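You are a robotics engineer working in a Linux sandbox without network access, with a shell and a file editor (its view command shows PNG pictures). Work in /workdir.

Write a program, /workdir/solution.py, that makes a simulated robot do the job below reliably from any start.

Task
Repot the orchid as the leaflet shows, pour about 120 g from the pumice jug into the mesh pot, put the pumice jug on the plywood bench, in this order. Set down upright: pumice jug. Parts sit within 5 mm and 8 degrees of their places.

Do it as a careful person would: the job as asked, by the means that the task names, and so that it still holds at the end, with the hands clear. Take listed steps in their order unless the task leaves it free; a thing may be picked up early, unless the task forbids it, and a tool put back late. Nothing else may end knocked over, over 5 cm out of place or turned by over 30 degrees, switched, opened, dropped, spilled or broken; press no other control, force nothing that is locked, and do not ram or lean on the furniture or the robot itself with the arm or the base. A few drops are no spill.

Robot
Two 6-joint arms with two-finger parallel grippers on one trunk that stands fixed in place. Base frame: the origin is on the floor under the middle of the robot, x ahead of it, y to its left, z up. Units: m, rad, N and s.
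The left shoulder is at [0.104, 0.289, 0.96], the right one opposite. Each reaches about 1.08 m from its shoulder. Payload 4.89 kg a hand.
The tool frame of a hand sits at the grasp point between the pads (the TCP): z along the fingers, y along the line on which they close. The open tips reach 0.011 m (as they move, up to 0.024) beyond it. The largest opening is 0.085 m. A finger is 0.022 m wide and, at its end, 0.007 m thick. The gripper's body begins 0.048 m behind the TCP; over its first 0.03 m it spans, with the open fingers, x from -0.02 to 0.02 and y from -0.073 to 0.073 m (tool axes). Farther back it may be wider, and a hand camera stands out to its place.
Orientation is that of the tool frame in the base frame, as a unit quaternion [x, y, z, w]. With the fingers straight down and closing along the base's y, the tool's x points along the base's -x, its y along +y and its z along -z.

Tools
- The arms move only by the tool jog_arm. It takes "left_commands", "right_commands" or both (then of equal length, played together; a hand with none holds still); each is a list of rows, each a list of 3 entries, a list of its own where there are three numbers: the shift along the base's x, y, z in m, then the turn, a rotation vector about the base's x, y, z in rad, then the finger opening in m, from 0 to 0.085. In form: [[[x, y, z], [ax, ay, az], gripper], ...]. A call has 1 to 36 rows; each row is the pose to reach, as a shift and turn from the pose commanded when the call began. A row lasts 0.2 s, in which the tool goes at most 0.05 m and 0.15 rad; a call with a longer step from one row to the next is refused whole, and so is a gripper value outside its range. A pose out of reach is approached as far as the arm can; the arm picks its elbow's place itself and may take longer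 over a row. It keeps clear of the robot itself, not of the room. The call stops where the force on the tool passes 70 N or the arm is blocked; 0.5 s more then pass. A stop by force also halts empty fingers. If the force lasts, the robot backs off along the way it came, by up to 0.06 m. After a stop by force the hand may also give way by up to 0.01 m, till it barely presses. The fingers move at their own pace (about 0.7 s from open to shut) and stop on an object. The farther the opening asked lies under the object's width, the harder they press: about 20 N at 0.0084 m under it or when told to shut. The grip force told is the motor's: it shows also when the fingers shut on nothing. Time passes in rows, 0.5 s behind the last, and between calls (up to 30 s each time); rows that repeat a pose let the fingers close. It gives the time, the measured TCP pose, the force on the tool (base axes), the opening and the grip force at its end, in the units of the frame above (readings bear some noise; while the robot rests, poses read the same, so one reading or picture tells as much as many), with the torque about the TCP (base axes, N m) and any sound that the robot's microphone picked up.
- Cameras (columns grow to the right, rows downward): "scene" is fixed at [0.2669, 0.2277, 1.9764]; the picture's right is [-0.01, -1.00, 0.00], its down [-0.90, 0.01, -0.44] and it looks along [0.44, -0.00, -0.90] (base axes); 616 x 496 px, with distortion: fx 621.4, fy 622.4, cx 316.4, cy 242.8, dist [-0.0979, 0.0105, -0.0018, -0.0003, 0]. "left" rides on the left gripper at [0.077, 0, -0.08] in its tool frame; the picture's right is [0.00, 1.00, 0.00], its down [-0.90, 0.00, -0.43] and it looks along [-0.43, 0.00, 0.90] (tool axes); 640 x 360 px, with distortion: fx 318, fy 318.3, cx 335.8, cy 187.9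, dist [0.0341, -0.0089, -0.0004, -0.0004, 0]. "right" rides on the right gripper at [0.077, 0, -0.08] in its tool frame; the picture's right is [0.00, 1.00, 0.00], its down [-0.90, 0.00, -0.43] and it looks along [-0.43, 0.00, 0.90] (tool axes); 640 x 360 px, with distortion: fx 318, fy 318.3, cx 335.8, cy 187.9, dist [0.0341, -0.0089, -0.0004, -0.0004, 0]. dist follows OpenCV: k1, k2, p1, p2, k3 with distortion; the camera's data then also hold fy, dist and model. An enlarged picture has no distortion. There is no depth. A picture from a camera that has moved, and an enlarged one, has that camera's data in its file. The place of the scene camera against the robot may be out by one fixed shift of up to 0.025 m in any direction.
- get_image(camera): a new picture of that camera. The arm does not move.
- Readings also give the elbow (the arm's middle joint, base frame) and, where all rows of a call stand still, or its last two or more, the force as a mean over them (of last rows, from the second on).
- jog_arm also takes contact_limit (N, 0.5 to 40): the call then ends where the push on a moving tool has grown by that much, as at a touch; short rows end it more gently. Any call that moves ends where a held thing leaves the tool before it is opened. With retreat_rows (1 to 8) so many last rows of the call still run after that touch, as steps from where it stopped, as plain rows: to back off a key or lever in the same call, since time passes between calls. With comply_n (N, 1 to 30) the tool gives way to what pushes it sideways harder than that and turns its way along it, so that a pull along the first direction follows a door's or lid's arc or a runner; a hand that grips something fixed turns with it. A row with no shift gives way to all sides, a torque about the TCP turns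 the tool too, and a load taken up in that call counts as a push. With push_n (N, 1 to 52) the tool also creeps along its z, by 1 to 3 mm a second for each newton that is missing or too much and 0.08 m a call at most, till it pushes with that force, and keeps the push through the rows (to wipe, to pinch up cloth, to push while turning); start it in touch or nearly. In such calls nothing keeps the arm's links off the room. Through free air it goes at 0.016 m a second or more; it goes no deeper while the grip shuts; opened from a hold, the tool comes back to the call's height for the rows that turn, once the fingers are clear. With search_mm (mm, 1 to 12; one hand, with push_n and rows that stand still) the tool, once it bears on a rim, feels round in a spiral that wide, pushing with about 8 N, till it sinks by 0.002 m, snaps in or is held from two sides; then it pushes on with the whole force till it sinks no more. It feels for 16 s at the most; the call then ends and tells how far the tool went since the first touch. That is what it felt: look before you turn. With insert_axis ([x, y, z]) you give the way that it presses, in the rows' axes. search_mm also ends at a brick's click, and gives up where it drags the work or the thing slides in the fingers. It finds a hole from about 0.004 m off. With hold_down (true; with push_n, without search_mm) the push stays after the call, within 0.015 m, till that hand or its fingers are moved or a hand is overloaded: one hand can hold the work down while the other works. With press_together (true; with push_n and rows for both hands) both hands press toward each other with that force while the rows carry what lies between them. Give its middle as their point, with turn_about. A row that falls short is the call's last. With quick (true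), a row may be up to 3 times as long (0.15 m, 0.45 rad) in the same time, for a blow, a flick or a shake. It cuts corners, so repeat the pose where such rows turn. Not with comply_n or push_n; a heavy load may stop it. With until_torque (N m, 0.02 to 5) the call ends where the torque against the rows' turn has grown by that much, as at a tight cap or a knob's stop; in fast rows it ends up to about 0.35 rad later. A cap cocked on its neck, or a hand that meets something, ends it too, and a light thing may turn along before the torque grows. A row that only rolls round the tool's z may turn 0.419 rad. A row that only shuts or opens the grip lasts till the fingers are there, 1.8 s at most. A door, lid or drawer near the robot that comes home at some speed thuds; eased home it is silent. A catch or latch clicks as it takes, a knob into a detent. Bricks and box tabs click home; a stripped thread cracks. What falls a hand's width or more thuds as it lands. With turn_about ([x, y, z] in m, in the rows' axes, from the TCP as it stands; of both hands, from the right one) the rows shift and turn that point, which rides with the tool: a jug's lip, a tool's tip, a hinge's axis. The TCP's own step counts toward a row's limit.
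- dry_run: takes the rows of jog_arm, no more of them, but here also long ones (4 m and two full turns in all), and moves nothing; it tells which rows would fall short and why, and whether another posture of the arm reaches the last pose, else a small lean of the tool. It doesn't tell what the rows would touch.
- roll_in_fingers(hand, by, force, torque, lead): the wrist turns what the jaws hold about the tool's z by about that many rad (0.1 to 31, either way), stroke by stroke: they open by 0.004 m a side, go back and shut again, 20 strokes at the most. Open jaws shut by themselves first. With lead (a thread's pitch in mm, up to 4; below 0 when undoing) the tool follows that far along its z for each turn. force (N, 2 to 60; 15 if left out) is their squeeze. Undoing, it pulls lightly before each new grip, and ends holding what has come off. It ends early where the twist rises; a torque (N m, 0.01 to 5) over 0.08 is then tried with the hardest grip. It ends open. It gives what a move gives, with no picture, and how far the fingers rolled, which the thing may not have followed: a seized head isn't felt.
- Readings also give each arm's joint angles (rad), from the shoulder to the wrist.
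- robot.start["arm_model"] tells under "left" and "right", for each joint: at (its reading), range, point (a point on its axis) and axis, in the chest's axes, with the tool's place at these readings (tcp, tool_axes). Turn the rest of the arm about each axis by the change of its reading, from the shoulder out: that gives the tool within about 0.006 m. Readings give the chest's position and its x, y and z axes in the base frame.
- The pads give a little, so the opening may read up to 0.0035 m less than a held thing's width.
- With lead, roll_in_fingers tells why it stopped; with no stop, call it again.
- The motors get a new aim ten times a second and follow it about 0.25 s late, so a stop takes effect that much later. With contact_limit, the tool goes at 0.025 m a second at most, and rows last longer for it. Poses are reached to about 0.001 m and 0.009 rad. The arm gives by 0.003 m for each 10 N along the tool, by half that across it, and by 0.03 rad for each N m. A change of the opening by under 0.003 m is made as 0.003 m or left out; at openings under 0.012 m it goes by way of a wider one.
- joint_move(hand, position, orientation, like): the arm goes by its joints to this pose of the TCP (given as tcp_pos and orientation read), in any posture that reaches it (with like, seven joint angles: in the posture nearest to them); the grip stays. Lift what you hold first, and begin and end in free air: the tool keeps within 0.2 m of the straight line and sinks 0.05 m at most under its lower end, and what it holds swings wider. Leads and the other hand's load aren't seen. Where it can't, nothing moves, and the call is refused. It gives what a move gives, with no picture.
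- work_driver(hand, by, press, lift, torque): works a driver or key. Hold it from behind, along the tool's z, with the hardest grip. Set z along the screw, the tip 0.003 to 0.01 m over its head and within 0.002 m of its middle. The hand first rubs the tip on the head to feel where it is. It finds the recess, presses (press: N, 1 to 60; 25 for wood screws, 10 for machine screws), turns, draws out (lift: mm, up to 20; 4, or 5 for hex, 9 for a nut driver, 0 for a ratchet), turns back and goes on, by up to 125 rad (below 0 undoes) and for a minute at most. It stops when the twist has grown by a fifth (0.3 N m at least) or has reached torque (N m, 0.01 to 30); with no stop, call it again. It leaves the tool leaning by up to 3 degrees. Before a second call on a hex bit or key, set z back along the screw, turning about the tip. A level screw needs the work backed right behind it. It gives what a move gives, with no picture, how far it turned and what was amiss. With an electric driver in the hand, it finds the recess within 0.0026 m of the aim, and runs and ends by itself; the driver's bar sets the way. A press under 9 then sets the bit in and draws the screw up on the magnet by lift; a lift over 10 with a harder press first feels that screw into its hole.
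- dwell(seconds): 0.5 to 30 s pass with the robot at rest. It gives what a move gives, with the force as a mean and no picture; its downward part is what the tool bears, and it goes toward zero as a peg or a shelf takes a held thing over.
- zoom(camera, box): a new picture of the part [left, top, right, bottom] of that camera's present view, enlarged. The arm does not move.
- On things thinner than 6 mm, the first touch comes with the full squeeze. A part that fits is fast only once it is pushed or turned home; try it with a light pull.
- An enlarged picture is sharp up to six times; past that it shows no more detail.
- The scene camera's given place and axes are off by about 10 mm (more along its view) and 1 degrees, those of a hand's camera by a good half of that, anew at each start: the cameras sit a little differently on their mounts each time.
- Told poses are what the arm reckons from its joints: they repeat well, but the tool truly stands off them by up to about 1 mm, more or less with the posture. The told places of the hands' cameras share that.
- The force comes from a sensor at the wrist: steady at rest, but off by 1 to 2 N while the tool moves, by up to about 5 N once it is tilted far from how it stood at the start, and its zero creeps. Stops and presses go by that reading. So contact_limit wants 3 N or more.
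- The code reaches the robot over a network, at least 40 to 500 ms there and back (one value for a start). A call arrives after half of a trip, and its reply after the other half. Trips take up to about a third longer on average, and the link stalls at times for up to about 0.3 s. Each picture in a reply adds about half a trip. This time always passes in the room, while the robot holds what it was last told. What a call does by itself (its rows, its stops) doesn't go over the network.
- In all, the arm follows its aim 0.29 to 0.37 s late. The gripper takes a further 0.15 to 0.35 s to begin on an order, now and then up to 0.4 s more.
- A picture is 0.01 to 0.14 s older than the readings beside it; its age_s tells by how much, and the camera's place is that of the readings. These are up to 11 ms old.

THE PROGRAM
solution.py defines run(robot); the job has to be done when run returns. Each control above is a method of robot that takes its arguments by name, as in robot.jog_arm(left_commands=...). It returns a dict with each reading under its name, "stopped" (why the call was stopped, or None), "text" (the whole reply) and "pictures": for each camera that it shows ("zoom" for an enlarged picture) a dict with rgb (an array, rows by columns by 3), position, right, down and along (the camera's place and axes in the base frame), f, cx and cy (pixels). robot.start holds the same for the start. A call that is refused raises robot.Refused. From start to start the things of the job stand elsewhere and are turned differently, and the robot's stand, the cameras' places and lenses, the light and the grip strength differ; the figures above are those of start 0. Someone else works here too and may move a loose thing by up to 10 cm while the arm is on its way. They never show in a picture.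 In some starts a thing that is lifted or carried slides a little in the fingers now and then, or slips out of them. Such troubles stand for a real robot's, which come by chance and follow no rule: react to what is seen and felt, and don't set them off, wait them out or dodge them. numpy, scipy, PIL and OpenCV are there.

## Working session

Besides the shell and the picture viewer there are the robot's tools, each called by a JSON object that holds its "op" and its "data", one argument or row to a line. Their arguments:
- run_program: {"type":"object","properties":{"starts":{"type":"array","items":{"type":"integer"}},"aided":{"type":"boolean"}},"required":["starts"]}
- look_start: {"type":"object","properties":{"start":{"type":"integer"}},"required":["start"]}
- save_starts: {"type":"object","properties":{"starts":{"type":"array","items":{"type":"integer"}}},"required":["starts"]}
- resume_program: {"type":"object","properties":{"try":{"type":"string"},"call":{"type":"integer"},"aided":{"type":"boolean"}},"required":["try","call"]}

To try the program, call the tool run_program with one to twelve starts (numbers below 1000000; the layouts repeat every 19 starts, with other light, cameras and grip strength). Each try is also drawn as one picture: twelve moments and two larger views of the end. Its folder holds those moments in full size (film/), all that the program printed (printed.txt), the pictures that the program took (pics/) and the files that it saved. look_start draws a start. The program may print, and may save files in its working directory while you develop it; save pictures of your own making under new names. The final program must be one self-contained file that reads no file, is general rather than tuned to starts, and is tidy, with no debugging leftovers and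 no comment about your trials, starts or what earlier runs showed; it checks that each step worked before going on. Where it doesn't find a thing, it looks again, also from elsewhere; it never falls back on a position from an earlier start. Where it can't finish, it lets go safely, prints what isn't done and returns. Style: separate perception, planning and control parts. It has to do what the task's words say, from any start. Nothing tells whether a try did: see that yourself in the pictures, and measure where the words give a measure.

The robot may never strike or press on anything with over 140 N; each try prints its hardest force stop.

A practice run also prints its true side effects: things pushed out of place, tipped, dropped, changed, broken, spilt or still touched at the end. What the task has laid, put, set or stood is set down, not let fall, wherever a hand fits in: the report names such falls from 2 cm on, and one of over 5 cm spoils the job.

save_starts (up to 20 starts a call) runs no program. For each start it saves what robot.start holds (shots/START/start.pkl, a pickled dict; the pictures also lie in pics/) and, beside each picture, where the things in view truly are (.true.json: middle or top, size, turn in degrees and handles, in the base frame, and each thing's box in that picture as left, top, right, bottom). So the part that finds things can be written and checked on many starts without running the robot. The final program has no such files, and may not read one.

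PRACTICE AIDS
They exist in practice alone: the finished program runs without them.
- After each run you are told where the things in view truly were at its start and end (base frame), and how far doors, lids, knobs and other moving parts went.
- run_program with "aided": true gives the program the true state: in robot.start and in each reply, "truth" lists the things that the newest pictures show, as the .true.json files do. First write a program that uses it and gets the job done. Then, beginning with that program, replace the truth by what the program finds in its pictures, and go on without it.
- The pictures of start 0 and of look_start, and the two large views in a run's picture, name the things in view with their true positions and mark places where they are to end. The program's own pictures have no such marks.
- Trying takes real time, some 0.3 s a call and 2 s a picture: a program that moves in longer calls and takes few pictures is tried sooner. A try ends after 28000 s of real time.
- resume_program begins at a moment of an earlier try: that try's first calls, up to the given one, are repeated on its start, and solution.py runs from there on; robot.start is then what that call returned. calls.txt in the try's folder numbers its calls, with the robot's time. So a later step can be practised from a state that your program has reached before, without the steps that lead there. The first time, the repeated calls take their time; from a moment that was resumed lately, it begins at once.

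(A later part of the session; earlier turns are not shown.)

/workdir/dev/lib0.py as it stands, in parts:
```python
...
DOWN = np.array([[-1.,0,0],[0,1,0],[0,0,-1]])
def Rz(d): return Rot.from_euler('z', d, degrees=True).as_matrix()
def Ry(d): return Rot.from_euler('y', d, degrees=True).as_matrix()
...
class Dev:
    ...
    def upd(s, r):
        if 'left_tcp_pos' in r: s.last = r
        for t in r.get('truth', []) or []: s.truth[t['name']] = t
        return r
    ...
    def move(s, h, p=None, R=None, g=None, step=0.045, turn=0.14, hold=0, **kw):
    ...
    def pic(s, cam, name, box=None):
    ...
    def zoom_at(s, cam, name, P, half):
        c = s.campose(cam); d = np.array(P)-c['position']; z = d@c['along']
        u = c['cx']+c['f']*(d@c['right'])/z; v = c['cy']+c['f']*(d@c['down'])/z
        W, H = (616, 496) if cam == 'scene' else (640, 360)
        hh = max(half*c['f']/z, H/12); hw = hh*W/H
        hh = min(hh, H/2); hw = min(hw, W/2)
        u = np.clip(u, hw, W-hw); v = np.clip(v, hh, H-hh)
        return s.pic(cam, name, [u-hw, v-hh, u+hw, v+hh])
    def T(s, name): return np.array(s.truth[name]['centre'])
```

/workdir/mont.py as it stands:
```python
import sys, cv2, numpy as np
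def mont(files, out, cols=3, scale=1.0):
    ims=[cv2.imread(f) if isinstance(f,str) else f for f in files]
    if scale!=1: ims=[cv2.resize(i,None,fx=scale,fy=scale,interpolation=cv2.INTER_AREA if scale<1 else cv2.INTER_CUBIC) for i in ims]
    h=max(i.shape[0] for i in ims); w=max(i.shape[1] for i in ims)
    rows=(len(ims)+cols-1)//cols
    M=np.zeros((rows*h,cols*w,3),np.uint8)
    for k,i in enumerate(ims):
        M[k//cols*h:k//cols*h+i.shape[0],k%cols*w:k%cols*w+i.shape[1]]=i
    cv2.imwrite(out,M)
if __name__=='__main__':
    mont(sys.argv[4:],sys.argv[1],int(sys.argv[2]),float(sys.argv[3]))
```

{"op": "run_program", "data": {
  "starts": [10],
  "aided": true
}}

```text
start 10: the program ran to its end; ended at 212 s after 157 calls; force stops 0; side effects: none; picture: runs/004_start10/film.png
truly, at the start (base frame, m): pot riser middle [0.616, 0.078, 0.75], turned -89.0 degrees; mesh pot middle [0.823, 0.034, 0.793], turned 90.0 degrees; air cone middle [0.548, 0.402, 0.764], turned -74.0 degrees; potbound orchid middle [0.716, 0.42, 0.869], turned -73.0 degrees; green cane middle [0.638, 0.398, 0.846], turned -90.0 degrees; water level gauge middle [0.635, 0.351, 0.791], turned -90.0 degrees; yellow name tag middle [0.636, 0.301, 0.791], turned -90.0 degrees; pumice jug middle [0.627, -0.059, 0.803], turned 73.0 degrees; plywood bench top [0.86, -0.129, 0.74], turned -90.0 degrees
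truly, at the end (base frame, m): pot riser middle [0.616, 0.078, 0.75], turned -89.0 degrees; mesh pot middle [0.823, 0.034, 0.793], turned 90.0 degrees; air cone middle [0.548, 0.402, 0.764], turned -74.0 degrees; potbound orchid middle [0.716, 0.42, 0.869], turned -73.0 degrees; green cane middle [0.638, 0.398, 0.846], turned -90.0 degrees; water level gauge middle [0.635, 0.351, 0.791], turned -90.0 degrees; yellow name tag middle [0.636, 0.301, 0.791], turned -90.0 degrees; pumice jug middle [0.627, -0.059, 0.803], turned 73.0 degrees; plywood bench top [0.86, -0.129, 0.74], turned -90.0 degrees; glazed cover pot middle [0.78, 0.211, 0.798], turned -90.0 degrees; outgrown clear pot middle [0.717, 0.416, 0.776], turned -73.0 degrees
 t 4.8 p [0.6197, 0.0996, 1.15] q [0.001, 0.992, 0.001, -0.128] F [-1.4, 0.0, -1.0] T [0.0, -0.15, 0.01] w 0.0853 0.1 J [0.284, 0.503, 0.0, 0.874, 1.129, 1.501, 0.272]
 t 8.9 p [0.7204, 0.0004, 1.0995] q [-0.64, 0.763, -0.06, -0.068] F [-1.3, -0.2, -0.2] T [0.02, -0.18, 0.03] w 0.0853 0.0 J [0.339, 0.672, 0.0, 0.792, 1.497, 1.393, 1.737]
 t 12.8 p [0.7194, 0.1, 1.1002] q [0.981, -0.171, 0.087, 0.016] F [-1.5, -0.4, -0.1] T [0.07, -0.21, 0.02] w 0.0853 0.0 J [0.262, 0.457, 0.0, 1.164, 1.798, 1.553, 3.06]
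 t 18.7 p [0.6206, 0.1498, 1.1004] q [0.0, 1.0, 0.002, 0.005] F [-0.4, -0.4, -0.6] T [0.07, -0.07, 0.0] w 0.0853 0.0 J [0.234, 0.274, 0.0, 1.368, 1.651, 1.576, 0.236]
 t 22.8 p [0.6797, 0.2006, 1.0994] q [0.64, 0.763, 0.057, -0.07] F [-1.2, 0.1, -0.6] T [-0.02, -0.16, -0.02] w 0.0853 0.1 J [0.197, 0.426, 0.0, 1.152, 1.508, 1.738, -1.194]
 t 26.4 p [0.7202, 0.0998, 1.1001] q [0.962, 0.258, 0.085, -0.022] F [-0.6, 0.9, -0.2] T [-0.13, -0.07, -0.04] w 0.0853 0.0 J [0.311, 0.508, 0.0, 1.075, 1.703, 1.7, -2.314]
 t 30.5 p [0.68, 0.1999, 1.0999] q [0.574, 0.819, 0.001, 0.001] F [-1.0, -0.6, -0.1] T [0.09, -0.13, 0.0] w 0.0853 0.0 J [0.136, 0.365, 0.0, 1.244, 1.613, 1.571, -1.087]
 t 34.3 p [0.5498, 0.1498, 1.1003] q [0.001, 0.991, -0.002, 0.133] F [-0.9, 0.1, -0.5] T [0.0, -0.13, -0.02] w 0.0853 0.0 J [0.295, 0.01, 0.0, 1.758, 2.025, 1.642, 0.283]
 t 42.7 p [0.5005, 0.3801, 0.9203] q [-0.001, 0.888, 0.0, 0.459] F [-1.6, -0.1, -0.1] T [0.04, -0.16, 0.03] w 0.0853 0.1 J [-0.414, 0.253, 0.0, 2.789, 3.955, 1.237, -0.248]
 t 46.8 p [0.4797, -0.0003, 0.9207] q [0.001, 0.886, 0.0, 0.463] F [-1.6, 0.1, -0.8] T [0.02, -0.24, -0.01] w 0.0853 0.0 J [0.799, 0.494, 0.0, 2.161, 3.442, 2.199, 0.529]
```

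```bash
cd /workdir; d=runs/004_start10; python3 mont.py /tmp/a.png 3 1 $d/side{,_orch,_orch2,_cone,_gauge,2,_jug,_mesh,_cover}.png $d/leaf.png $d/leaf_a.png $d/cal4_mesh.png
python3 - <<'EOF'
import numpy as np
F=np.load('/workdir/runs/004_start10/F.npy')
np.set_printoptions(precision=2,suppress=True,linewidth=220)
print(F[:5,0]); print(F[:,3]); print(F[:,1]); print(F[:,8]); print(F[:,12])
for c in (1,2,3,6,7,8,12):
    print(c,[round(float(np.std(F[l:,c]-F[:-l,c])),3) for l in (1,2,4,8,16,32)])
EOF
python3 -c "import matplotlib; print(matplotlib.__version__)"; python3 -c "import cv2,scipy,numpy; print(cv2.__version__,scipy.__version__,numpy.__version__)"
```

```text
[51.7 53.3 54.9 56.5 58.1]
[-0.47 -0.49 -0.5  -0.5  -0.52 -0.51 -0.52 -0.49 -0.46 -0.5  -0.45 -0.51 -0.49 -0.47 -0.46 -0.48 -0.49 -0.49 -0.47 -0.46 -0.51 -0.51 -0.48 -0.46 -0.45 -0.43 -0.46 -0.47 -0.45 -0.44 -0.42 -0.45 -0.42 -0.46 -0.41 -0.42
 -0.39 -0.41 -0.39 -0.43 -0.37 -0.4  -0.41 -0.42 -0.4  -0.42 -0.45 -0.47 -0.39 -0.42 -0.39 -0.39 -0.37 -0.33 -0.34 -0.34 -0.32 -0.3  -0.34 -0.36 -0.36 -0.36 -0.37 -0.33 -0.38 -0.37 -0.37 -0.41 -0.37 -0.4  -0.41 -0.4
 -0.4  -0.37 -0.38 -0.38 -0.37 -0.36 -0.36 -0.44 -0.4  -0.41 -0.41 -0.4  -0.43 -0.41 -0.45 -0.45 -0.45 -0.44 -0.45 -0.46 -0.48 -0.47 -0.49 -0.51 -0.5  -0.53 -0.52 -0.52]
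[-0.58 -0.58 -0.59 -0.57 -0.58 -0.57 -0.58 -0.58 -0.57 -0.59 -0.6  -0.6  -0.58 -0.6  -0.6  -0.57 -0.56 -0.51 -0.54 -0.54 -0.53 -0.52 -0.52 -0.5  -0.52 -0.52 -0.53 -0.52 -0.48 -0.53 -0.5  -0.49 -0.51 -0.49 -0.48 -0.49
 -0.52 -0.51 -0.49 -0.51 -0.51 -0.51 -0.51 -0.49 -0.55 -0.52 -0.53 -0.55 -0.59 -0.6  -0.59 -0.58 -0.55 -0.57 -0.57 -0.58 -0.54 -0.57 -0.6  -0.6  -0.62 -0.62 -0.6  -0.58 -0.58 -0.57 -0.58 -0.59 -0.6  -0.6  -0.61 -0.58
 -0.61 -0.6  -0.64 -0.63 -0.61 -0.56 -0.6  -0.6  -0.59 -0.59 -0.61 -0.6  -0.61 -0.62 -0.63 -0.61 -0.63 -0.64 -0.66 -0.67 -0.69 -0.66 -0.71 -0.7  -0.71 -0.69 -0.72 -0.7 ]
[-0.04 -0.07 -0.09 -0.09 -0.09 -0.07 -0.1  -0.09 -0.09 -0.07 -0.06 -0.11 -0.09 -0.12 -0.02 -0.1  -0.09 -0.08 -0.05 -0.02 -0.07 -0.08 -0.05 -0.13 -0.06 -0.05 -0.09 -0.04 -0.04 -0.08 -0.09 -0.03 -0.04 -0.07 -0.02 -0.09
 -0.07 -0.04 -0.09 -0.04 -0.06 -0.06 -0.08 -0.1  -0.11 -0.08 -0.1  -0.1  -0.08 -0.07 -0.11 -0.08 -0.08 -0.13 -0.02 -0.02 -0.08 -0.09 -0.12 -0.08 -0.04 -0.07 -0.09 -0.07 -0.05 -0.1  -0.06 -0.11 -0.09 -0.12 -0.05 -0.03
 -0.1  -0.06 -0.13 -0.07 -0.05 -0.08 -0.13 -0.07 -0.11 -0.09 -0.1  -0.08 -0.05 -0.11 -0.12 -0.07 -0.07 -0.12 -0.11 -0.07 -0.1  -0.11 -0.14 -0.13 -0.06 -0.09 -0.13 -0.09]
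[-0.28 -0.27 -0.29 -0.27 -0.23 -0.25 -0.26 -0.24 -0.25 -0.27 -0.27 -0.27 -0.28 -0.28 -0.28 -0.31 -0.32 -0.3  -0.32 -0.29 -0.31 -0.3  -0.29 -0.3  -0.29 -0.29 -0.33 -0.32 -0.32 -0.33 -0.34 -0.37 -0.36 -0.36 -0.39 -0.38
 -0.38 -0.37 -0.36 -0.38 -0.37 -0.37 -0.4  -0.37 -0.41 -0.39 -0.37 -0.37 -0.43 -0.42 -0.4  -0.38 -0.36 -0.34 -0.34 -0.31 -0.3  -0.3  -0.31 -0.28 -0.29 -0.27 -0.28 -0.31 -0.28 -0.29 -0.31 -0.32 -0.31 -0.31 -0.27 -0.26
 -0.27 -0.28 -0.27 -0.29 -0.26 -0.25 -0.28 -0.3  -0.3  -0.28 -0.27 -0.28 -0.26 -0.27 -0.24 -0.25 -0.22 -0.21 -0.18 -0.2  -0.21 -0.2  -0.21 -0.24 -0.22 -0.2  -0.18 -0.23]
1 [0.021, 0.025, 0.03, 0.041, 0.058, 0.071]
2 [0.024, 0.027, 0.033, 0.042, 0.045, 0.053]
3 [0.027, 0.028, 0.035, 0.047, 0.062, 0.09]
6 [0.239, 0.249, 0.24, 0.276, 0.236, 0.266]
7 [0.042, 0.038, 0.041, 0.039, 0.042, 0.043]
8 [0.04, 0.042, 0.039, 0.039, 0.041, 0.038]
12 [0.02, 0.025, 0.032, 0.045, 0.062, 0.091]
4.12.0 1.16.1 2.3.5Traceback (most recent call last):
  File "<string>", line 1, in <module>
    import matplotlib; print(matplotlib.__version__)
    ^^^^^^^^^^^^^^^^^
ModuleNotFoundError: No module named 'matplotlib'
```

View /tmp/a.png

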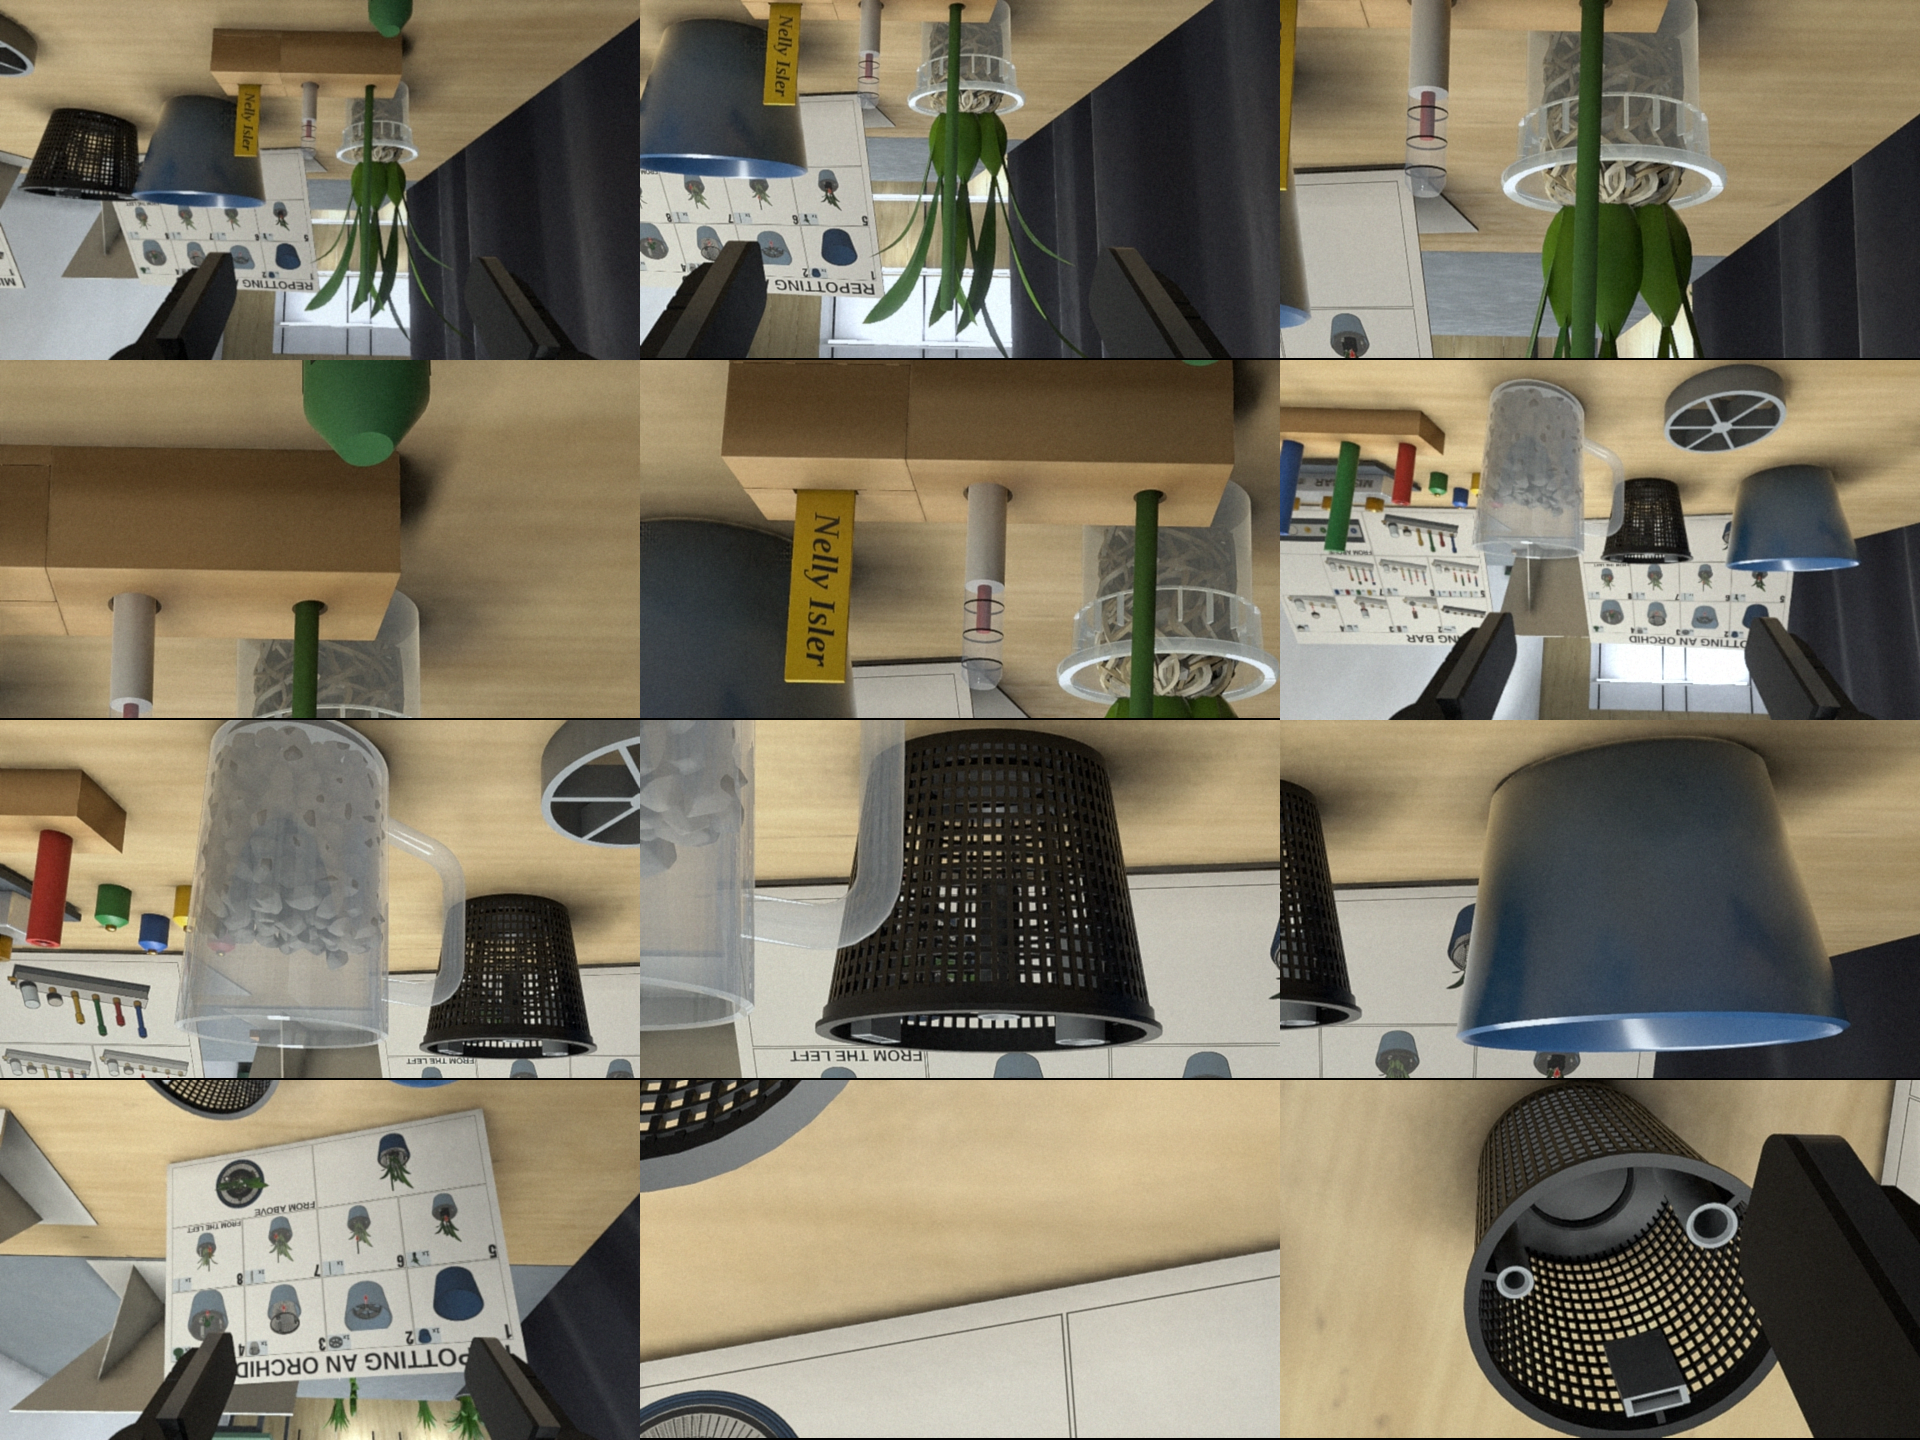

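```bash
cd /workdir; cat > dev/vis0.py <<'EOF'
import numpy as np, cv2, pickle
from scipy.spatial.transform import Rotation as Rot
from scipy.optimize import least_squares
from scipy.ndimage import map_coordinates
np.set_printoptions(precision=4, suppress=True, linewidth=200)
class View:
    def __init__(s, d, rgb, mount=None):
        s.rgb=rgb; s.p0=np.array(d['position'],float)
        U,_,Vt=np.linalg.svd(np.column_stack([d['right'],d['down'],d['along']])); s.R0=U@Vt
        s.f=np.array([d['f'],d.get('fy',d['f'])]); s.c=np.array([d['cx'],d['cy']]); s.dist=np.array(d.get('dist',[0]*5),float)
        s.d=d; s.set(np.zeros(6) if mount is None else mount)
    def set(s, m):
        s.p=s.p0+s.R0@m[:3]; s.R=s.R0@Rot.from_rotvec(m[3:]).as_matrix(); return s
    def project(s,P):
        q=(np.asarray(P,float)-s.p)@s.R; x=q[...,0]/q[...,2]; y=q[...,1]/q[...,2]
        k1,k2,p1,p2,k3=s.dist; r2=x*x+y*y; g=1+r2*(k1+r2*(k2+r2*k3))
        return np.stack([x*g+2*p1*x*y+p2*(r2+2*x*x), y*g+p1*(r2+2*y*y)+2*p2*x*y],-1)*s.f+s.c
    def ray(s,uv):
        K=np.array([[s.f[0],0,s.c[0]],[0,s.f[1],s.c[1]],[0,0,1]])
        xy=cv2.undistortPoints(np.array(uv,float).reshape(-1,1,2),K,s.dist).reshape(-1,2)
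        d=np.c_[xy,np.ones(len(xy))]@s.R.T
        return (d/np.linalg.norm(d,axis=1,keepdims=True)).reshape(np.shape(uv)[:-1]+(3,))
    def onz(s,uv,z):
        d=s.ray(uv); return s.p+d*((z-s.p[2])/d[...,2])[...,None]
    def plane(s,o,ex,ey,half,res):
        a=np.arange(-half[0],half[0]+res/2,res); b=np.arange(-half[1],half[1]+res/2,res)
        P=np.array(o)+a[None,:,None]*np.array(ex)+b[:,None,None]*np.array(ey)
        uv=s.project(P).astype(np.float32)
        return cv2.remap(s.rgb,uv[...,0],uv[...,1],cv2.INTER_CUBIC)
def load(n,m=None):
    return View(pickle.load(open(n+'.pkl','rb')), cv2.imread(n+'.png')[...,::-1].copy(), m)
def grid(im,half,res,step=0.01):
    im=np.ascontiguousarray(im[...,::-1]); ov=im.copy(); H,W=im.shape[:2]
    for k in range(-50,51):
        x=int(round((k*step+half[0])/res)); y=int(round((k*step+half[1])/res)); col=(0,0,255) if k==0 else (255,255,0) if k%5==0 else (255,255,255)
        cv2.line(ov,(x,0),(x,H),col,1); cv2.line(ov,(0,y),(W,y),col,1)
    return cv2.addWeighted(im,0.7,ov,0.3,0)
def tri(views,uvs):
    A=np.zeros((3,3)); b=np.zeros(3)
    for v,uv in zip(views,uvs):
        d=v.ray(np.array(uv,float)); M=np.eye(3)-np.outer(d,d); A+=M; b+=M@v.p
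    return np.linalg.solve(A,b)
EOF
cat > dev/ba0.py <<'EOF'
import sys; sys.path[:0]=['/workdir/dev','/workdir']
from vis0 import *
d='runs/004_start10/'
V=[load(d+f'cal{k}') for k in range(8)]
sift=cv2.SIFT_create(contrastThreshold=0.02)
K=[sift.detectAndCompute(cv2.resize(cv2.cvtColor(v.rgb,cv2.COLOR_RGB2GRAY),None,fx=1,fy=1),None) for v in V]
M=[]
for i in range(8):
  for j in range(i):
    ms=[m for m,n in cv2.BFMatcher().knnMatch(K[i][1],K[j][1],2) if m.distance<0.75*n.distance]
    a=np.array([K[i][0][m.queryIdx].pt for m in ms])-0.25; b=np.array([K[j][0][m.trainIdx].pt for m in ms])-0.25
    keep=np.linalg.norm(a-b,axis=1)>3
    M.append((i,j,a[keep],b[keep]))
def res(m):
    out=[]
    for v in V: v.set(m)
    for i,j,a,b in M:
        ra=V[i].ray(a); rb=V[j].ray(b); t=V[j].p-V[i].p; n=np.cross(ra,rb); 
        out.append((n@t)/np.sqrt(np.sum(np.cross(t,ra)**2,1)+np.sum(np.cross(t,rb)**2,1))*318)
    return np.concatenate(out)
m=np.zeros(6)
for fs in (5,2,0.5): m=least_squares(res,m,loss='cauchy',f_scale=fs,x_scale=0.01).x; r=res(m); print(m*1000,len(r),(abs(r)<1).sum(),np.median(abs(r)))
np.save('/tmp/m10.npy',m)
from mont import mont
ims=[]
for nm,o,h in [('riser',[0.616,0.078,0.76],0.06),('mesh',[0.823,0.034,0.845],0.075),('cover',[0.78,0.211,0.856],0.085)]:
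  for k in (0,2,3,5):
    v=load(d+f'cal{k}_{nm}',m); ims.append(grid(v.plane(o,[0,-1,0],[-1,0,0],(h,h),h/220),(h,h),h/220))
mont(ims,'/tmp/a.png',4)
EOF
python3 dev/ba0.py
```

```text
[ -9.2717  -5.8839  -7.6379 -10.7173   0.7782 -20.1033] 2388 753 7.489022883055413
[ -6.1998  -1.9737  -3.123   -5.3773  -3.6685 -20.1516] 2388 814 7.472606336179359
[ -5.3179  -1.6495  -2.0337  -4.8499  -5.0772 -19.1244] 2388 812 7.439002114492796
```

View /tmp/a.png

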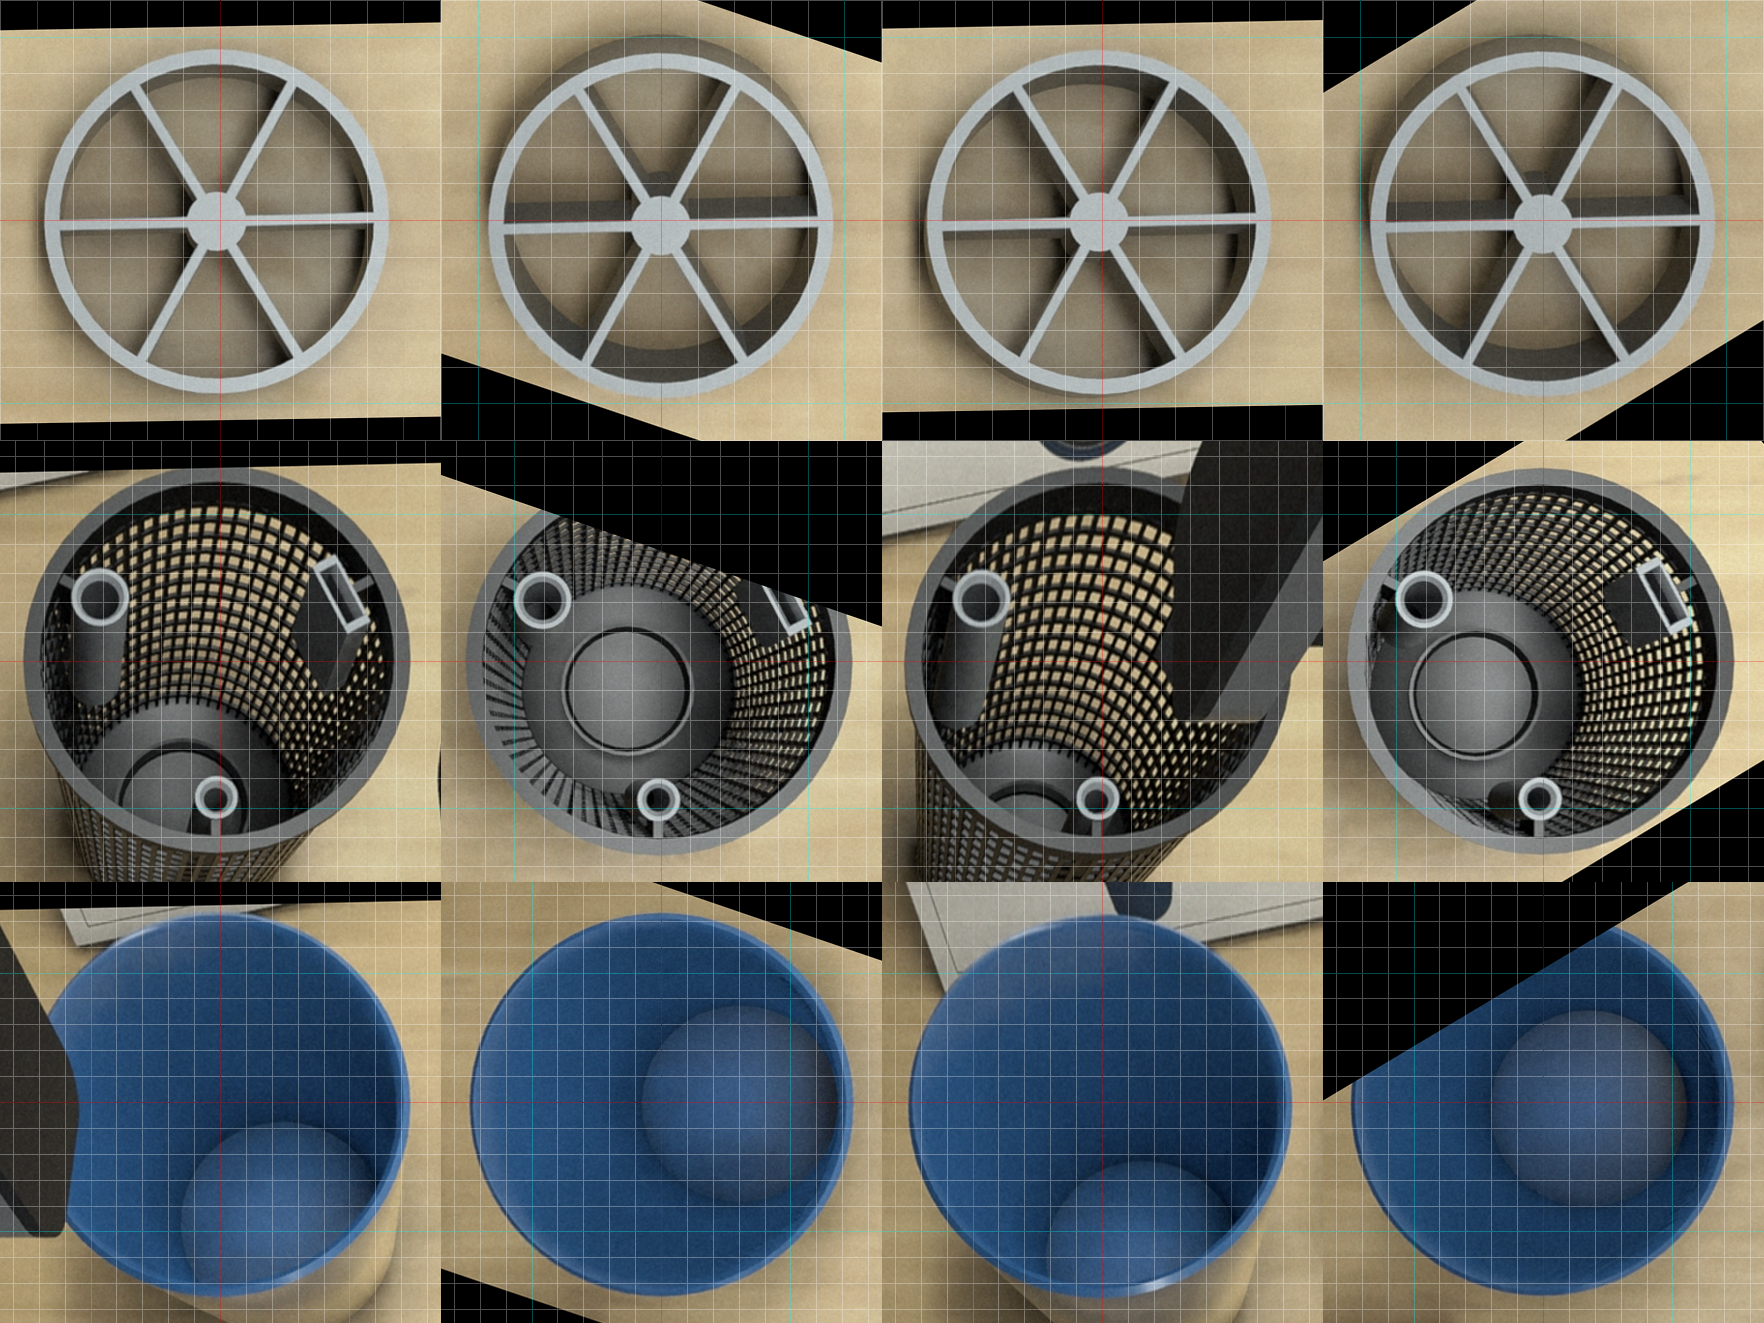

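```bash
cd /workdir; cat >> dev/vis0.py <<'EOF'
def edges(v,P,T,pol,reach):
    uv=v.project(P); t=v.project(P+T*1e-4)-uv; t/=np.linalg.norm(t,axis=1,keepdims=True); n=np.c_[t[:,1],-t[:,0]]
    L=max(2.5,reach*v.f[0]/np.mean((P-v.p)@v.R[:,2])); s=np.arange(-L-1,L+1.01,0.5)
    if not hasattr(v,'sm'): v.sm=cv2.GaussianBlur(v.rgb.astype(np.float32),(0,0),0.8)
    prof=0
    for a in (-2,-1,0,1,2):
        q=(uv[:,None]+n[:,None]*s[None,:,None]+a*t[:,None]).astype(np.float32)
        prof=prof+cv2.remap(v.sm,q[...,0],q[...,1],cv2.INTER_CUBIC,borderMode=cv2.BORDER_REPLICATE)/5
    g=prof[:,2:]-prof[:,:-2]; s=s[1:-1]
    e=np.where(pol[:,None]==0,np.linalg.norm(g,axis=2)/1.7,pol[:,None]*g.mean(2))
    k=np.argmax(e[:,1:-1],1)+1; i=np.arange(len(P)); a,b,c=e[i,k-1],e[i,k],e[i,k+1]
    H,W=v.rgb.shape[:2]
    ok=(b>=a)&(b>=c)&(b>3)&(uv[:,0]>4)&(uv[:,0]<W-5)&(uv[:,1]>4)&(uv[:,1]<H-5)
    off=s[k]+0.25*(a-c)/np.minimum(a-2*b+c,-1e-6)
    return uv+n*off[:,None],n,ok
def circ(x,y,z,r,n=90):
    a=np.linspace(0,2*np.pi,n,endpoint=False)
    return np.c_[x+r*np.cos(a),y+r*np.sin(a),np.full(n,z)],np.c_[-np.sin(a),np.cos(a),0*a]
def rect(x,y,z,ang,a,b,n=10):
    u=np.array([np.cos(ang),np.sin(ang),0]); w=np.array([-u[1],u[0],0]); c=np.array([x,y,z]); s=np.linspace(-.8,.8,n)[:,None]
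    return np.r_[c+u*a+w*b*s,c+w*b-u*a*s,c-u*a-w*b*s,c-w*b+u*a*s],np.repeat([w,-u,-w,u],n,0)
EOF
cat > dev/ba1.py <<'EOF'
import sys; sys.path[:0]=['/workdir/dev','/workdir']
from vis0 import *
d='runs/004_start10/'
P=dict(rx=.616,ry=.078,rz=.76,rR=.047,rr=.043,rh=.008,mx=.823,my=.034,mz=.845,mR=.0657,mr=.0597,cx=.78,cy=.211,cz=.856,cR=.0745,
 t1r=.047,t1a=np.pi,t1z=.845,t1R=.0074,t1i=.0048,t2r=.047,t2a=np.pi/3,t2z=.845,t2R=.0098,t2i=.0075,sr=.047,sa=-np.pi/3,sz=.845,sA=.0045,sB=.0135,sa2=.0025,sb2=.011,fz=.746,fr=.05)
names=list(P); x=np.r_[np.load('/tmp/m10.npy'),list(P.values())]
def model(x):
    p=type('o',(),dict(zip(names,x[6:])))
    def at(r,a): return p.mx+r*np.cos(a),p.my+r*np.sin(a)
    M=dict(riser=[(circ(p.rx,p.ry,p.rz,p.rR),0),(circ(p.rx,p.ry,p.rz,p.rr),1),(circ(p.rx,p.ry,p.rz,p.rh,30),-1)],
     cover=[(circ(p.cx,p.cy,p.cz,p.cR),0),(circ(p.cx,p.cy,p.fz,p.fr),0)],
     mesh=[(circ(p.mx,p.my,p.mz,p.mR),0),(circ(p.mx,p.my,p.mz,p.mr),1),(circ(*at(p.t1r,p.t1a),p.t1z,p.t1R,30),-1),(circ(*at(p.t1r,p.t1a),p.t1z,p.t1i,30),1),
       (circ(*at(p.t2r,p.t2a),p.t2z,p.t2R,30),-1),(circ(*at(p.t2r,p.t2a),p.t2z,p.t2i,30),1),(rect(*at(p.sr,p.sa),p.sz,p.sa,p.sA,p.sB),-1),(rect(*at(p.sr,p.sa),p.sz,p.sa,p.sa2,p.sb2),1)])
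    return {k:(np.concatenate([c[0][0] for c in v]),np.concatenate([c[0][1] for c in v]),np.concatenate([np.full(len(c[0][0]),-c[1]) for c in v])) for k,v in M.items()}
V=[(nm,load(d+f'cal{k}_{nm}')) for k in range(8) for nm in ('riser','mesh','cover')]
for reach in (.002,.0015,.001,.001):
    M=model(x); E=[edges(v.set(x[:6]),*M[nm],reach) for nm,v in V]
    def res(x,split=False):
        M=model(x); o=[(np.sum((v.set(x[:6]).project(M[nm][0])-e[0])*e[1],1)*np.mean((M[nm][0]-v.p)@v.R[:,2])/v.f[0]*1000)[e[2]] for (nm,v),e in zip(V,E)]
        return o if split else np.concatenate(o)
    x=least_squares(res,x,loss='cauchy',f_scale=0.3,x_scale=0.001).x
    print(x[:6]*1000,np.median(abs(res(x))),len(res(x)))
print({n:round(float(v*1000),2) for n,v in zip(names,x[6:])})
print([round(float(np.median(abs(r))),2) for r in res(x,True)])
np.save('/tmp/m10b.npy',x[:6])
EOF
python3 dev/ba1.py
```

```text
[ -5.2196  -1.1538  -1.3778  -2.5065  -6.034  -19.182 ] 0.09902549620396162 5424
[ -5.2647  -1.2079  -1.3706  -2.5981  -5.9437 -19.2848] 0.09950900510002046 5473
[ -5.2537  -1.2119  -1.3734  -2.5978  -5.9695 -19.3077] 0.09666494874503392 5476
[ -5.252   -1.2099  -1.3774  -2.592   -5.9736 -19.3018] 0.0949514283449065 5470
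{'rx': 615.28, 'ry': 78.57, 'rz': 759.44, 'rR': 46.94, 'rr': 42.79, 'rh': 8.05, 'mx': 823.16, 'my': 35.06, 'mz': 844.29, 'mR': 65.88, 'mr': 60.15, 'cx': 779.41, 'cy': 211.81, 'cz': 853.88, 'cR': 74.35, 't1r': 47.01, 't1a': 3139.18, 't1z': 842.95, 't1R': 7.3, 't1i': 3.96, 't2r': 45.02, 't2a': 1078.74, 't2z': 844.09, 't2R': 9.81, 't2i': 7.95, 'sr': 48.11, 'sa': -1084.3, 'sz': 843.85, 'sA': 4.71, 'sB': 13.09, 'sa2': 3.21, 'sb2': 9.99, 'fz': 746.67, 'fr': 50.07}
[0.08, 0.11, 0.08, 0.05, 0.07, 0.13, 0.12, 0.13, 0.06, 0.03, 0.12, 0.05, 0.05, 0.09, 0.08, 0.11, 0.12, 0.26, 0.13, 0.09, 0.22, 0.08, 0.13, 0.08]
```

```bash
cd /workdir; cat >> dev/lib0.py <<'EOF'
    def see(s, name):
        for cam in ('scene','left'):
            r = s.upd(s.r.get_image(camera=cam))
            for t in r['truth']:
                if t['name']==name: print('   TRUTH', t); return t
        print('   not seen', name)
    def go(s, h, p, R=None, tag='', **kw):
        r = s.move(h, p, R, hold=2, **kw); s.brief(h, tag); return r
    def brief(s, h, tag=''):
        L = s.last; print(tag, L['time'], L[h+'_tcp_pos'], 'F', L.get(h+'_mean force', L[h+'_wrist_force']), 'T', L[h+'_wrist_torque'], 'w', L[h+'_grip_width'], L[h+'_finger_force'], [l for l in L['text'].split('\n') if 'sound' in l or 'hear' in l])
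    def shut(s, h, g, tag='grip'):
        s.grip[h]=g; s.upd(s.r.jog_arm(**{h+'_commands':[[[0,0,0],[0,0,0],g]]*4})); s.brief(h, tag)
def u(a): return np.array([np.cos(np.radians(a)), np.sin(np.radians(a)), 0])
Z = np.array([0,0,1.])
EOF
cat > dev/e3.py <<'EOF'
def run(robot):
    d = Dev(robot); L='left'
    d.move('right', [0.45,-0.45,1.2])
    C=np.array([0.78,0.211,0]); 
    c=d.T('pot riser'); a=-89-60
    R=Rz(a+180)@Ry(15)@DOWN
    p=c+u(a)*0.026; p[2]=0.773
    d.go(L,p+Z*0.3,R,g=0.016); d.go(L,p+Z*0.03); d.pic(L,'r0'); d.go(L,p,contact_limit=4,tag='down'); d.shut(L,0); d.zoom_at('scene','r1',p,0.07)
    d.go(L,p+Z*0.2,tag='up'); d.see('pot riser'); d.pic(L,'r2')
    q=C+u(-150)*0.026+Z*0.78; R=Rz(30)@Ry(15)@DOWN
    d.go(L,q+Z*0.2,R); d.go(L,q+Z*0.03,tag='pre'); d.pic(L,'r3'); r=d.go(L,q-Z*0.005,contact_limit=4,tag='down'); print(r['text'][:300]); d.zoom_at('scene','r4',q+Z*0.07,0.08); d.shut(L,0.013); d.go(L,q+Z*0.25); d.see('pot riser')
    # mesh
    c=d.T('mesh pot'); a=-90+30
    R=Rz(a+90)@DOWN; p=c+u(a)*0.0625; p[2]=0.85
    d.go(L,p+Z*0.2,R,g=0.03); d.go(L,p+Z*0.04); d.go(L,p,contact_limit=4,tag='down'); d.shut(L,0); d.go(L,p+Z*0.17,tag='up'); d.see('mesh pot'); d.pic(L,'m0'); d.zoom_at('scene','m1',p+Z*0.15,0.1)
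    q=C+u(a+180)*0.0625+Z*0.877
    d.go(L,(p+q)/2+Z*0.16,Rz(-90)@R); d.go(L,q+Z*0.14,Rz(-180)@R); d.see('mesh pot'); d.go(L,q+Z*0.02); d.go(L,q-Z*0.01,contact_limit=4,tag='down'); d.see('mesh pot'); d.zoom_at('scene','m2',q,0.1); d.shut(L,0.022); d.go(L,q+Z*0.2); d.see('mesh pot')
    d.go(L,[0.8,0.211,1.05],Rz(-60)@DOWN); d.go(L,[0.855,0.211,0.95],DOWN); d.zoom_at(L,'m3',C+Z*0.872,0.075)
    for k,(r_,a_) in enumerate([(0.047,0),(0.045,-118),(0.048,118)]):
        P=C+u(a_)*r_+Z*0.872; d.go(L,P+[0.0,0,0.05],Ry(25.6)@DOWN) if 0 else None
        d.go(L,P+[0.06,0,0.08],Ry(10)@DOWN); d.zoom_at(L,f'm4{k}',P,0.016)
    # cone
    c=d.T('air cone'); p=c.copy(); p[2]=0.79
    d.go(L,[0.7,0.25,1.1],DOWN); d.go(L,p+Z*0.3,Rz(-62)@DOWN,g=0.04); d.go(L,p+Z*0.04); d.zoom_at('scene','c0',c,0.04); d.go(L,p,contact_limit=4,tag='down'); d.shut(L,0.012); d.go(L,p+Z*0.3,tag='up'); d.see('air cone'); d.pic(L,'c1'); d.zoom_at('scene','c2',p+Z*0.28,0.05)
    q=C+Z*0.82; d.go(L,q+Z*0.27); d.go(L,q+Z*0.05); d.go(L,q-Z*0.005,contact_limit=4,tag='down'); d.pic(L,'c3'); d.zoom_at('scene','c4',q+Z*0.05,0.07); d.shut(L,0.03); d.go(L,q+Z*0.27); d.see('air cone'); d.see('mesh pot')
    # leaves
    c=d.T('potbound orchid'); d.shut(L,0.0)
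    for z in (0.985,0.95,0.92):
        d.go(L,[c[0]+0.07,c[1]+0.02,1.08],DOWN); d.go(L,[c[0]+0.07,c[1]+0.02,z],step=0.02); d.go(L,[c[0]-0.0,c[1]+0.02,z],contact_limit=3,tag='sweep'); d.see('potbound orchid'); d.zoom_at('scene',f'l{int(z*1000)}',c+Z*0.05,0.12); d.go(L,[c[0]+0.07,c[1]+0.02,z],step=0.01)
EOF
cat dev/lib0.py dev/e3.py > solution.py
```

```text
(no output)
```

{"op": "run_program", "data": {
  "starts": [10],
  "aided": true
}}

```text
start 10: the program ran to its end; ended at 130 s after 83 calls; force stops 0; side effects: none; picture: runs/005_start10/film.png
truly, at the start (base frame, m): pot riser middle [0.616, 0.078, 0.75], turned -89.0 degrees; mesh pot middle [0.823, 0.034, 0.793], turned 90.0 degrees; air cone middle [0.548, 0.402, 0.764], turned -74.0 degrees; potbound orchid middle [0.716, 0.42, 0.869], turned -73.0 degrees; green cane middle [0.638, 0.398, 0.846], turned -90.0 degrees; water level gauge middle [0.635, 0.351, 0.791], turned -90.0 degrees; yellow name tag middle [0.636, 0.301, 0.791], turned -90.0 degrees; pumice jug middle [0.627, -0.059, 0.803], turned 73.0 degrees; plywood bench top [0.86, -0.129, 0.74], turned -90.0 degrees
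truly, at the end (base frame, m): mesh pot middle [0.774, 0.218, 0.821], turned -91.0 degrees; air cone middle [0.754, 0.234, 0.803], turned -96.0 degrees; potbound orchid middle [0.715, 0.419, 0.869], turned -74.0 degrees; green cane middle [0.638, 0.398, 0.846], turned -90.0 degrees; water level gauge middle [0.635, 0.351, 0.791], turned -90.0 degrees; yellow name tag middle [0.636, 0.301, 0.791], turned -90.0 degrees; pumice jug middle [0.627, -0.059, 0.803], turned 73.0 degrees; plywood bench top [0.86, -0.129, 0.74], turned -90.0 degrees; outgrown clear pot middle [0.717, 0.415, 0.776], turned -75.0 degrees; glazed cover pot middle [0.775, 0.214, 0.798], turned -89.0 degrees; leaflet middle [1.055, 0.127, 0.873], turned -78.0 degrees
022 39.3 []
 86.0 [0.7802, 0.2111, 0.8698] F [-0.06, -0.46, -1.03] T [0.15, -0.1, 0.0] w 0.022 39.3 []
STOP stopped in row 1 (left hand): the force on the tool changed by as much as was asked; the commanded pose now lies on the row's line, as far along as the tool got
down 87.7 [0.7802, 0.2111, 0.853] F [-0.3, -0.9, -0.4] T [0.13, -0.02, 0.0] w 0.022 39.4 []
grip 90.0 [0.7803, 0.2114, 0.8539] F [-0.4, -0.57, -0.34] T [0.1, -0.06, 0.0] w 0.03 0.1 []
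 92.4 [0.7798, 0.2111, 1.0896] F [-0.65, -0.44, -0.21] T [0.09, -0.15, 0.0] w 0.0295 0.1 []
   TRUTH {'name': 'air cone', 'centre': [0.754, 0.234, 0.803], 'size': [0.048, 0.048, 0.048], 'yaw': -96.0, 'tilt': 66, 'foot_top_z': [0.763, 0.843]}
   TRUTH {'name': 'mesh pot', 'centre': [0.774, 0.218, 0.821], 'size': [0.126, 0.123, 0.105], 'yaw': -91.0, 'tilt': 0, 'foot_top_z': [0.768, 0.873]}
grip 94.8 [0.7797, 0.2111, 1.0899] F [-0.87, -0.46, -0.86] T [0.07, -0.17, 0.01] w 0.0 35.5 []
 97.6 [0.7862, 0.4396, 1.0798] F [-0.49, -0.03, -0.49] T [0.05, -0.04, 0.0] w 0.0 35.3 []
 99.7 [0.7863, 0.4397, 0.9854] F [-0.53, 0.15, -0.39] T [-0.05, -0.07, 0.0] w 0.0 35.3 []
sweep 103.6 [0.7159, 0.4402, 0.9844] F [-0.17, -0.56, -0.22] T [0.16, -0.06, 0.0] w 0.0 35.4 []
   TRUTH {'name': 'potbound orchid', 'centre': [0.713, 0.418, 0.87], 'size': [0.168, 0.056, 0.25], 'yaw': -73.0, 'tilt': 2, 'foot_top_z': [0.743, 0.996]}
 106.7 [0.7857, 0.4405, 0.9853] F [-0.88, -0.26, -0.54] T [0.01, -0.07, -0.01] w 0.0 35.5 []
 108.4 [0.7859, 0.4399, 1.0798] F [-0.73, 0.01, -0.17] T [0.01, -0.05, -0.01] w 0.0 35.2 []
 111.0 [0.7866, 0.4398, 0.9503] F [-0.3, -0.15, -0.55] T [0.04, -0.03, 0.0] w 0.0 35.6 []
sweep 114.9 [0.7155, 0.4399, 0.9499] F [0.44, 0.18, -0.45] T [-0.07, 0.09, 0.0] w 0.0 35.5 []
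   TRUTH {'name': 'potbound orchid', 'centre': [0.702, 0.42, 0.872], 'size': [0.168, 0.056, 0.25], 'yaw': -72.0, 'tilt': 6, 'foot_top_z': [0.742, 1.001]}
 118.1 [0.7861, 0.44, 0.9499] F [-0.91, -0.16, -0.22] T [0.0, -0.17, 0.0] w 0.0 35.5 []
 119.8 [0.786, 0.4401, 1.0805] F [-1.01, 0.07, -0.22] T [-0.01, 0.06, -0.01] w 0.0 34.7 []
 122.8 [0.7863, 0.4399, 0.9198] F [-0.4, 0.11, -0.38] T [-0.07, -0.05, 0.01] w 0.0 35.8 []
sweep 126.7 [0.7159, 0.4398, 0.92] F [0.41, 0.16, -0.54] T [0.0, 0.09, 0.01] w 0.0 35.7 []
   TRUTH {'name': 'potbound orchid', 'centre': [0.697, 0.418, 0.872], 'size': [0.168, 0.056, 0.25], 'yaw': -73.0, 'tilt': 8, 'foot_top_z': [0.742, 1.002]}
 129.8 [0.7856, 0.4403, 0.9196] F [-0.04, -0.38, -0.72] T [0.07, 0.01, -0.01] w 0.0 35.3 []
```

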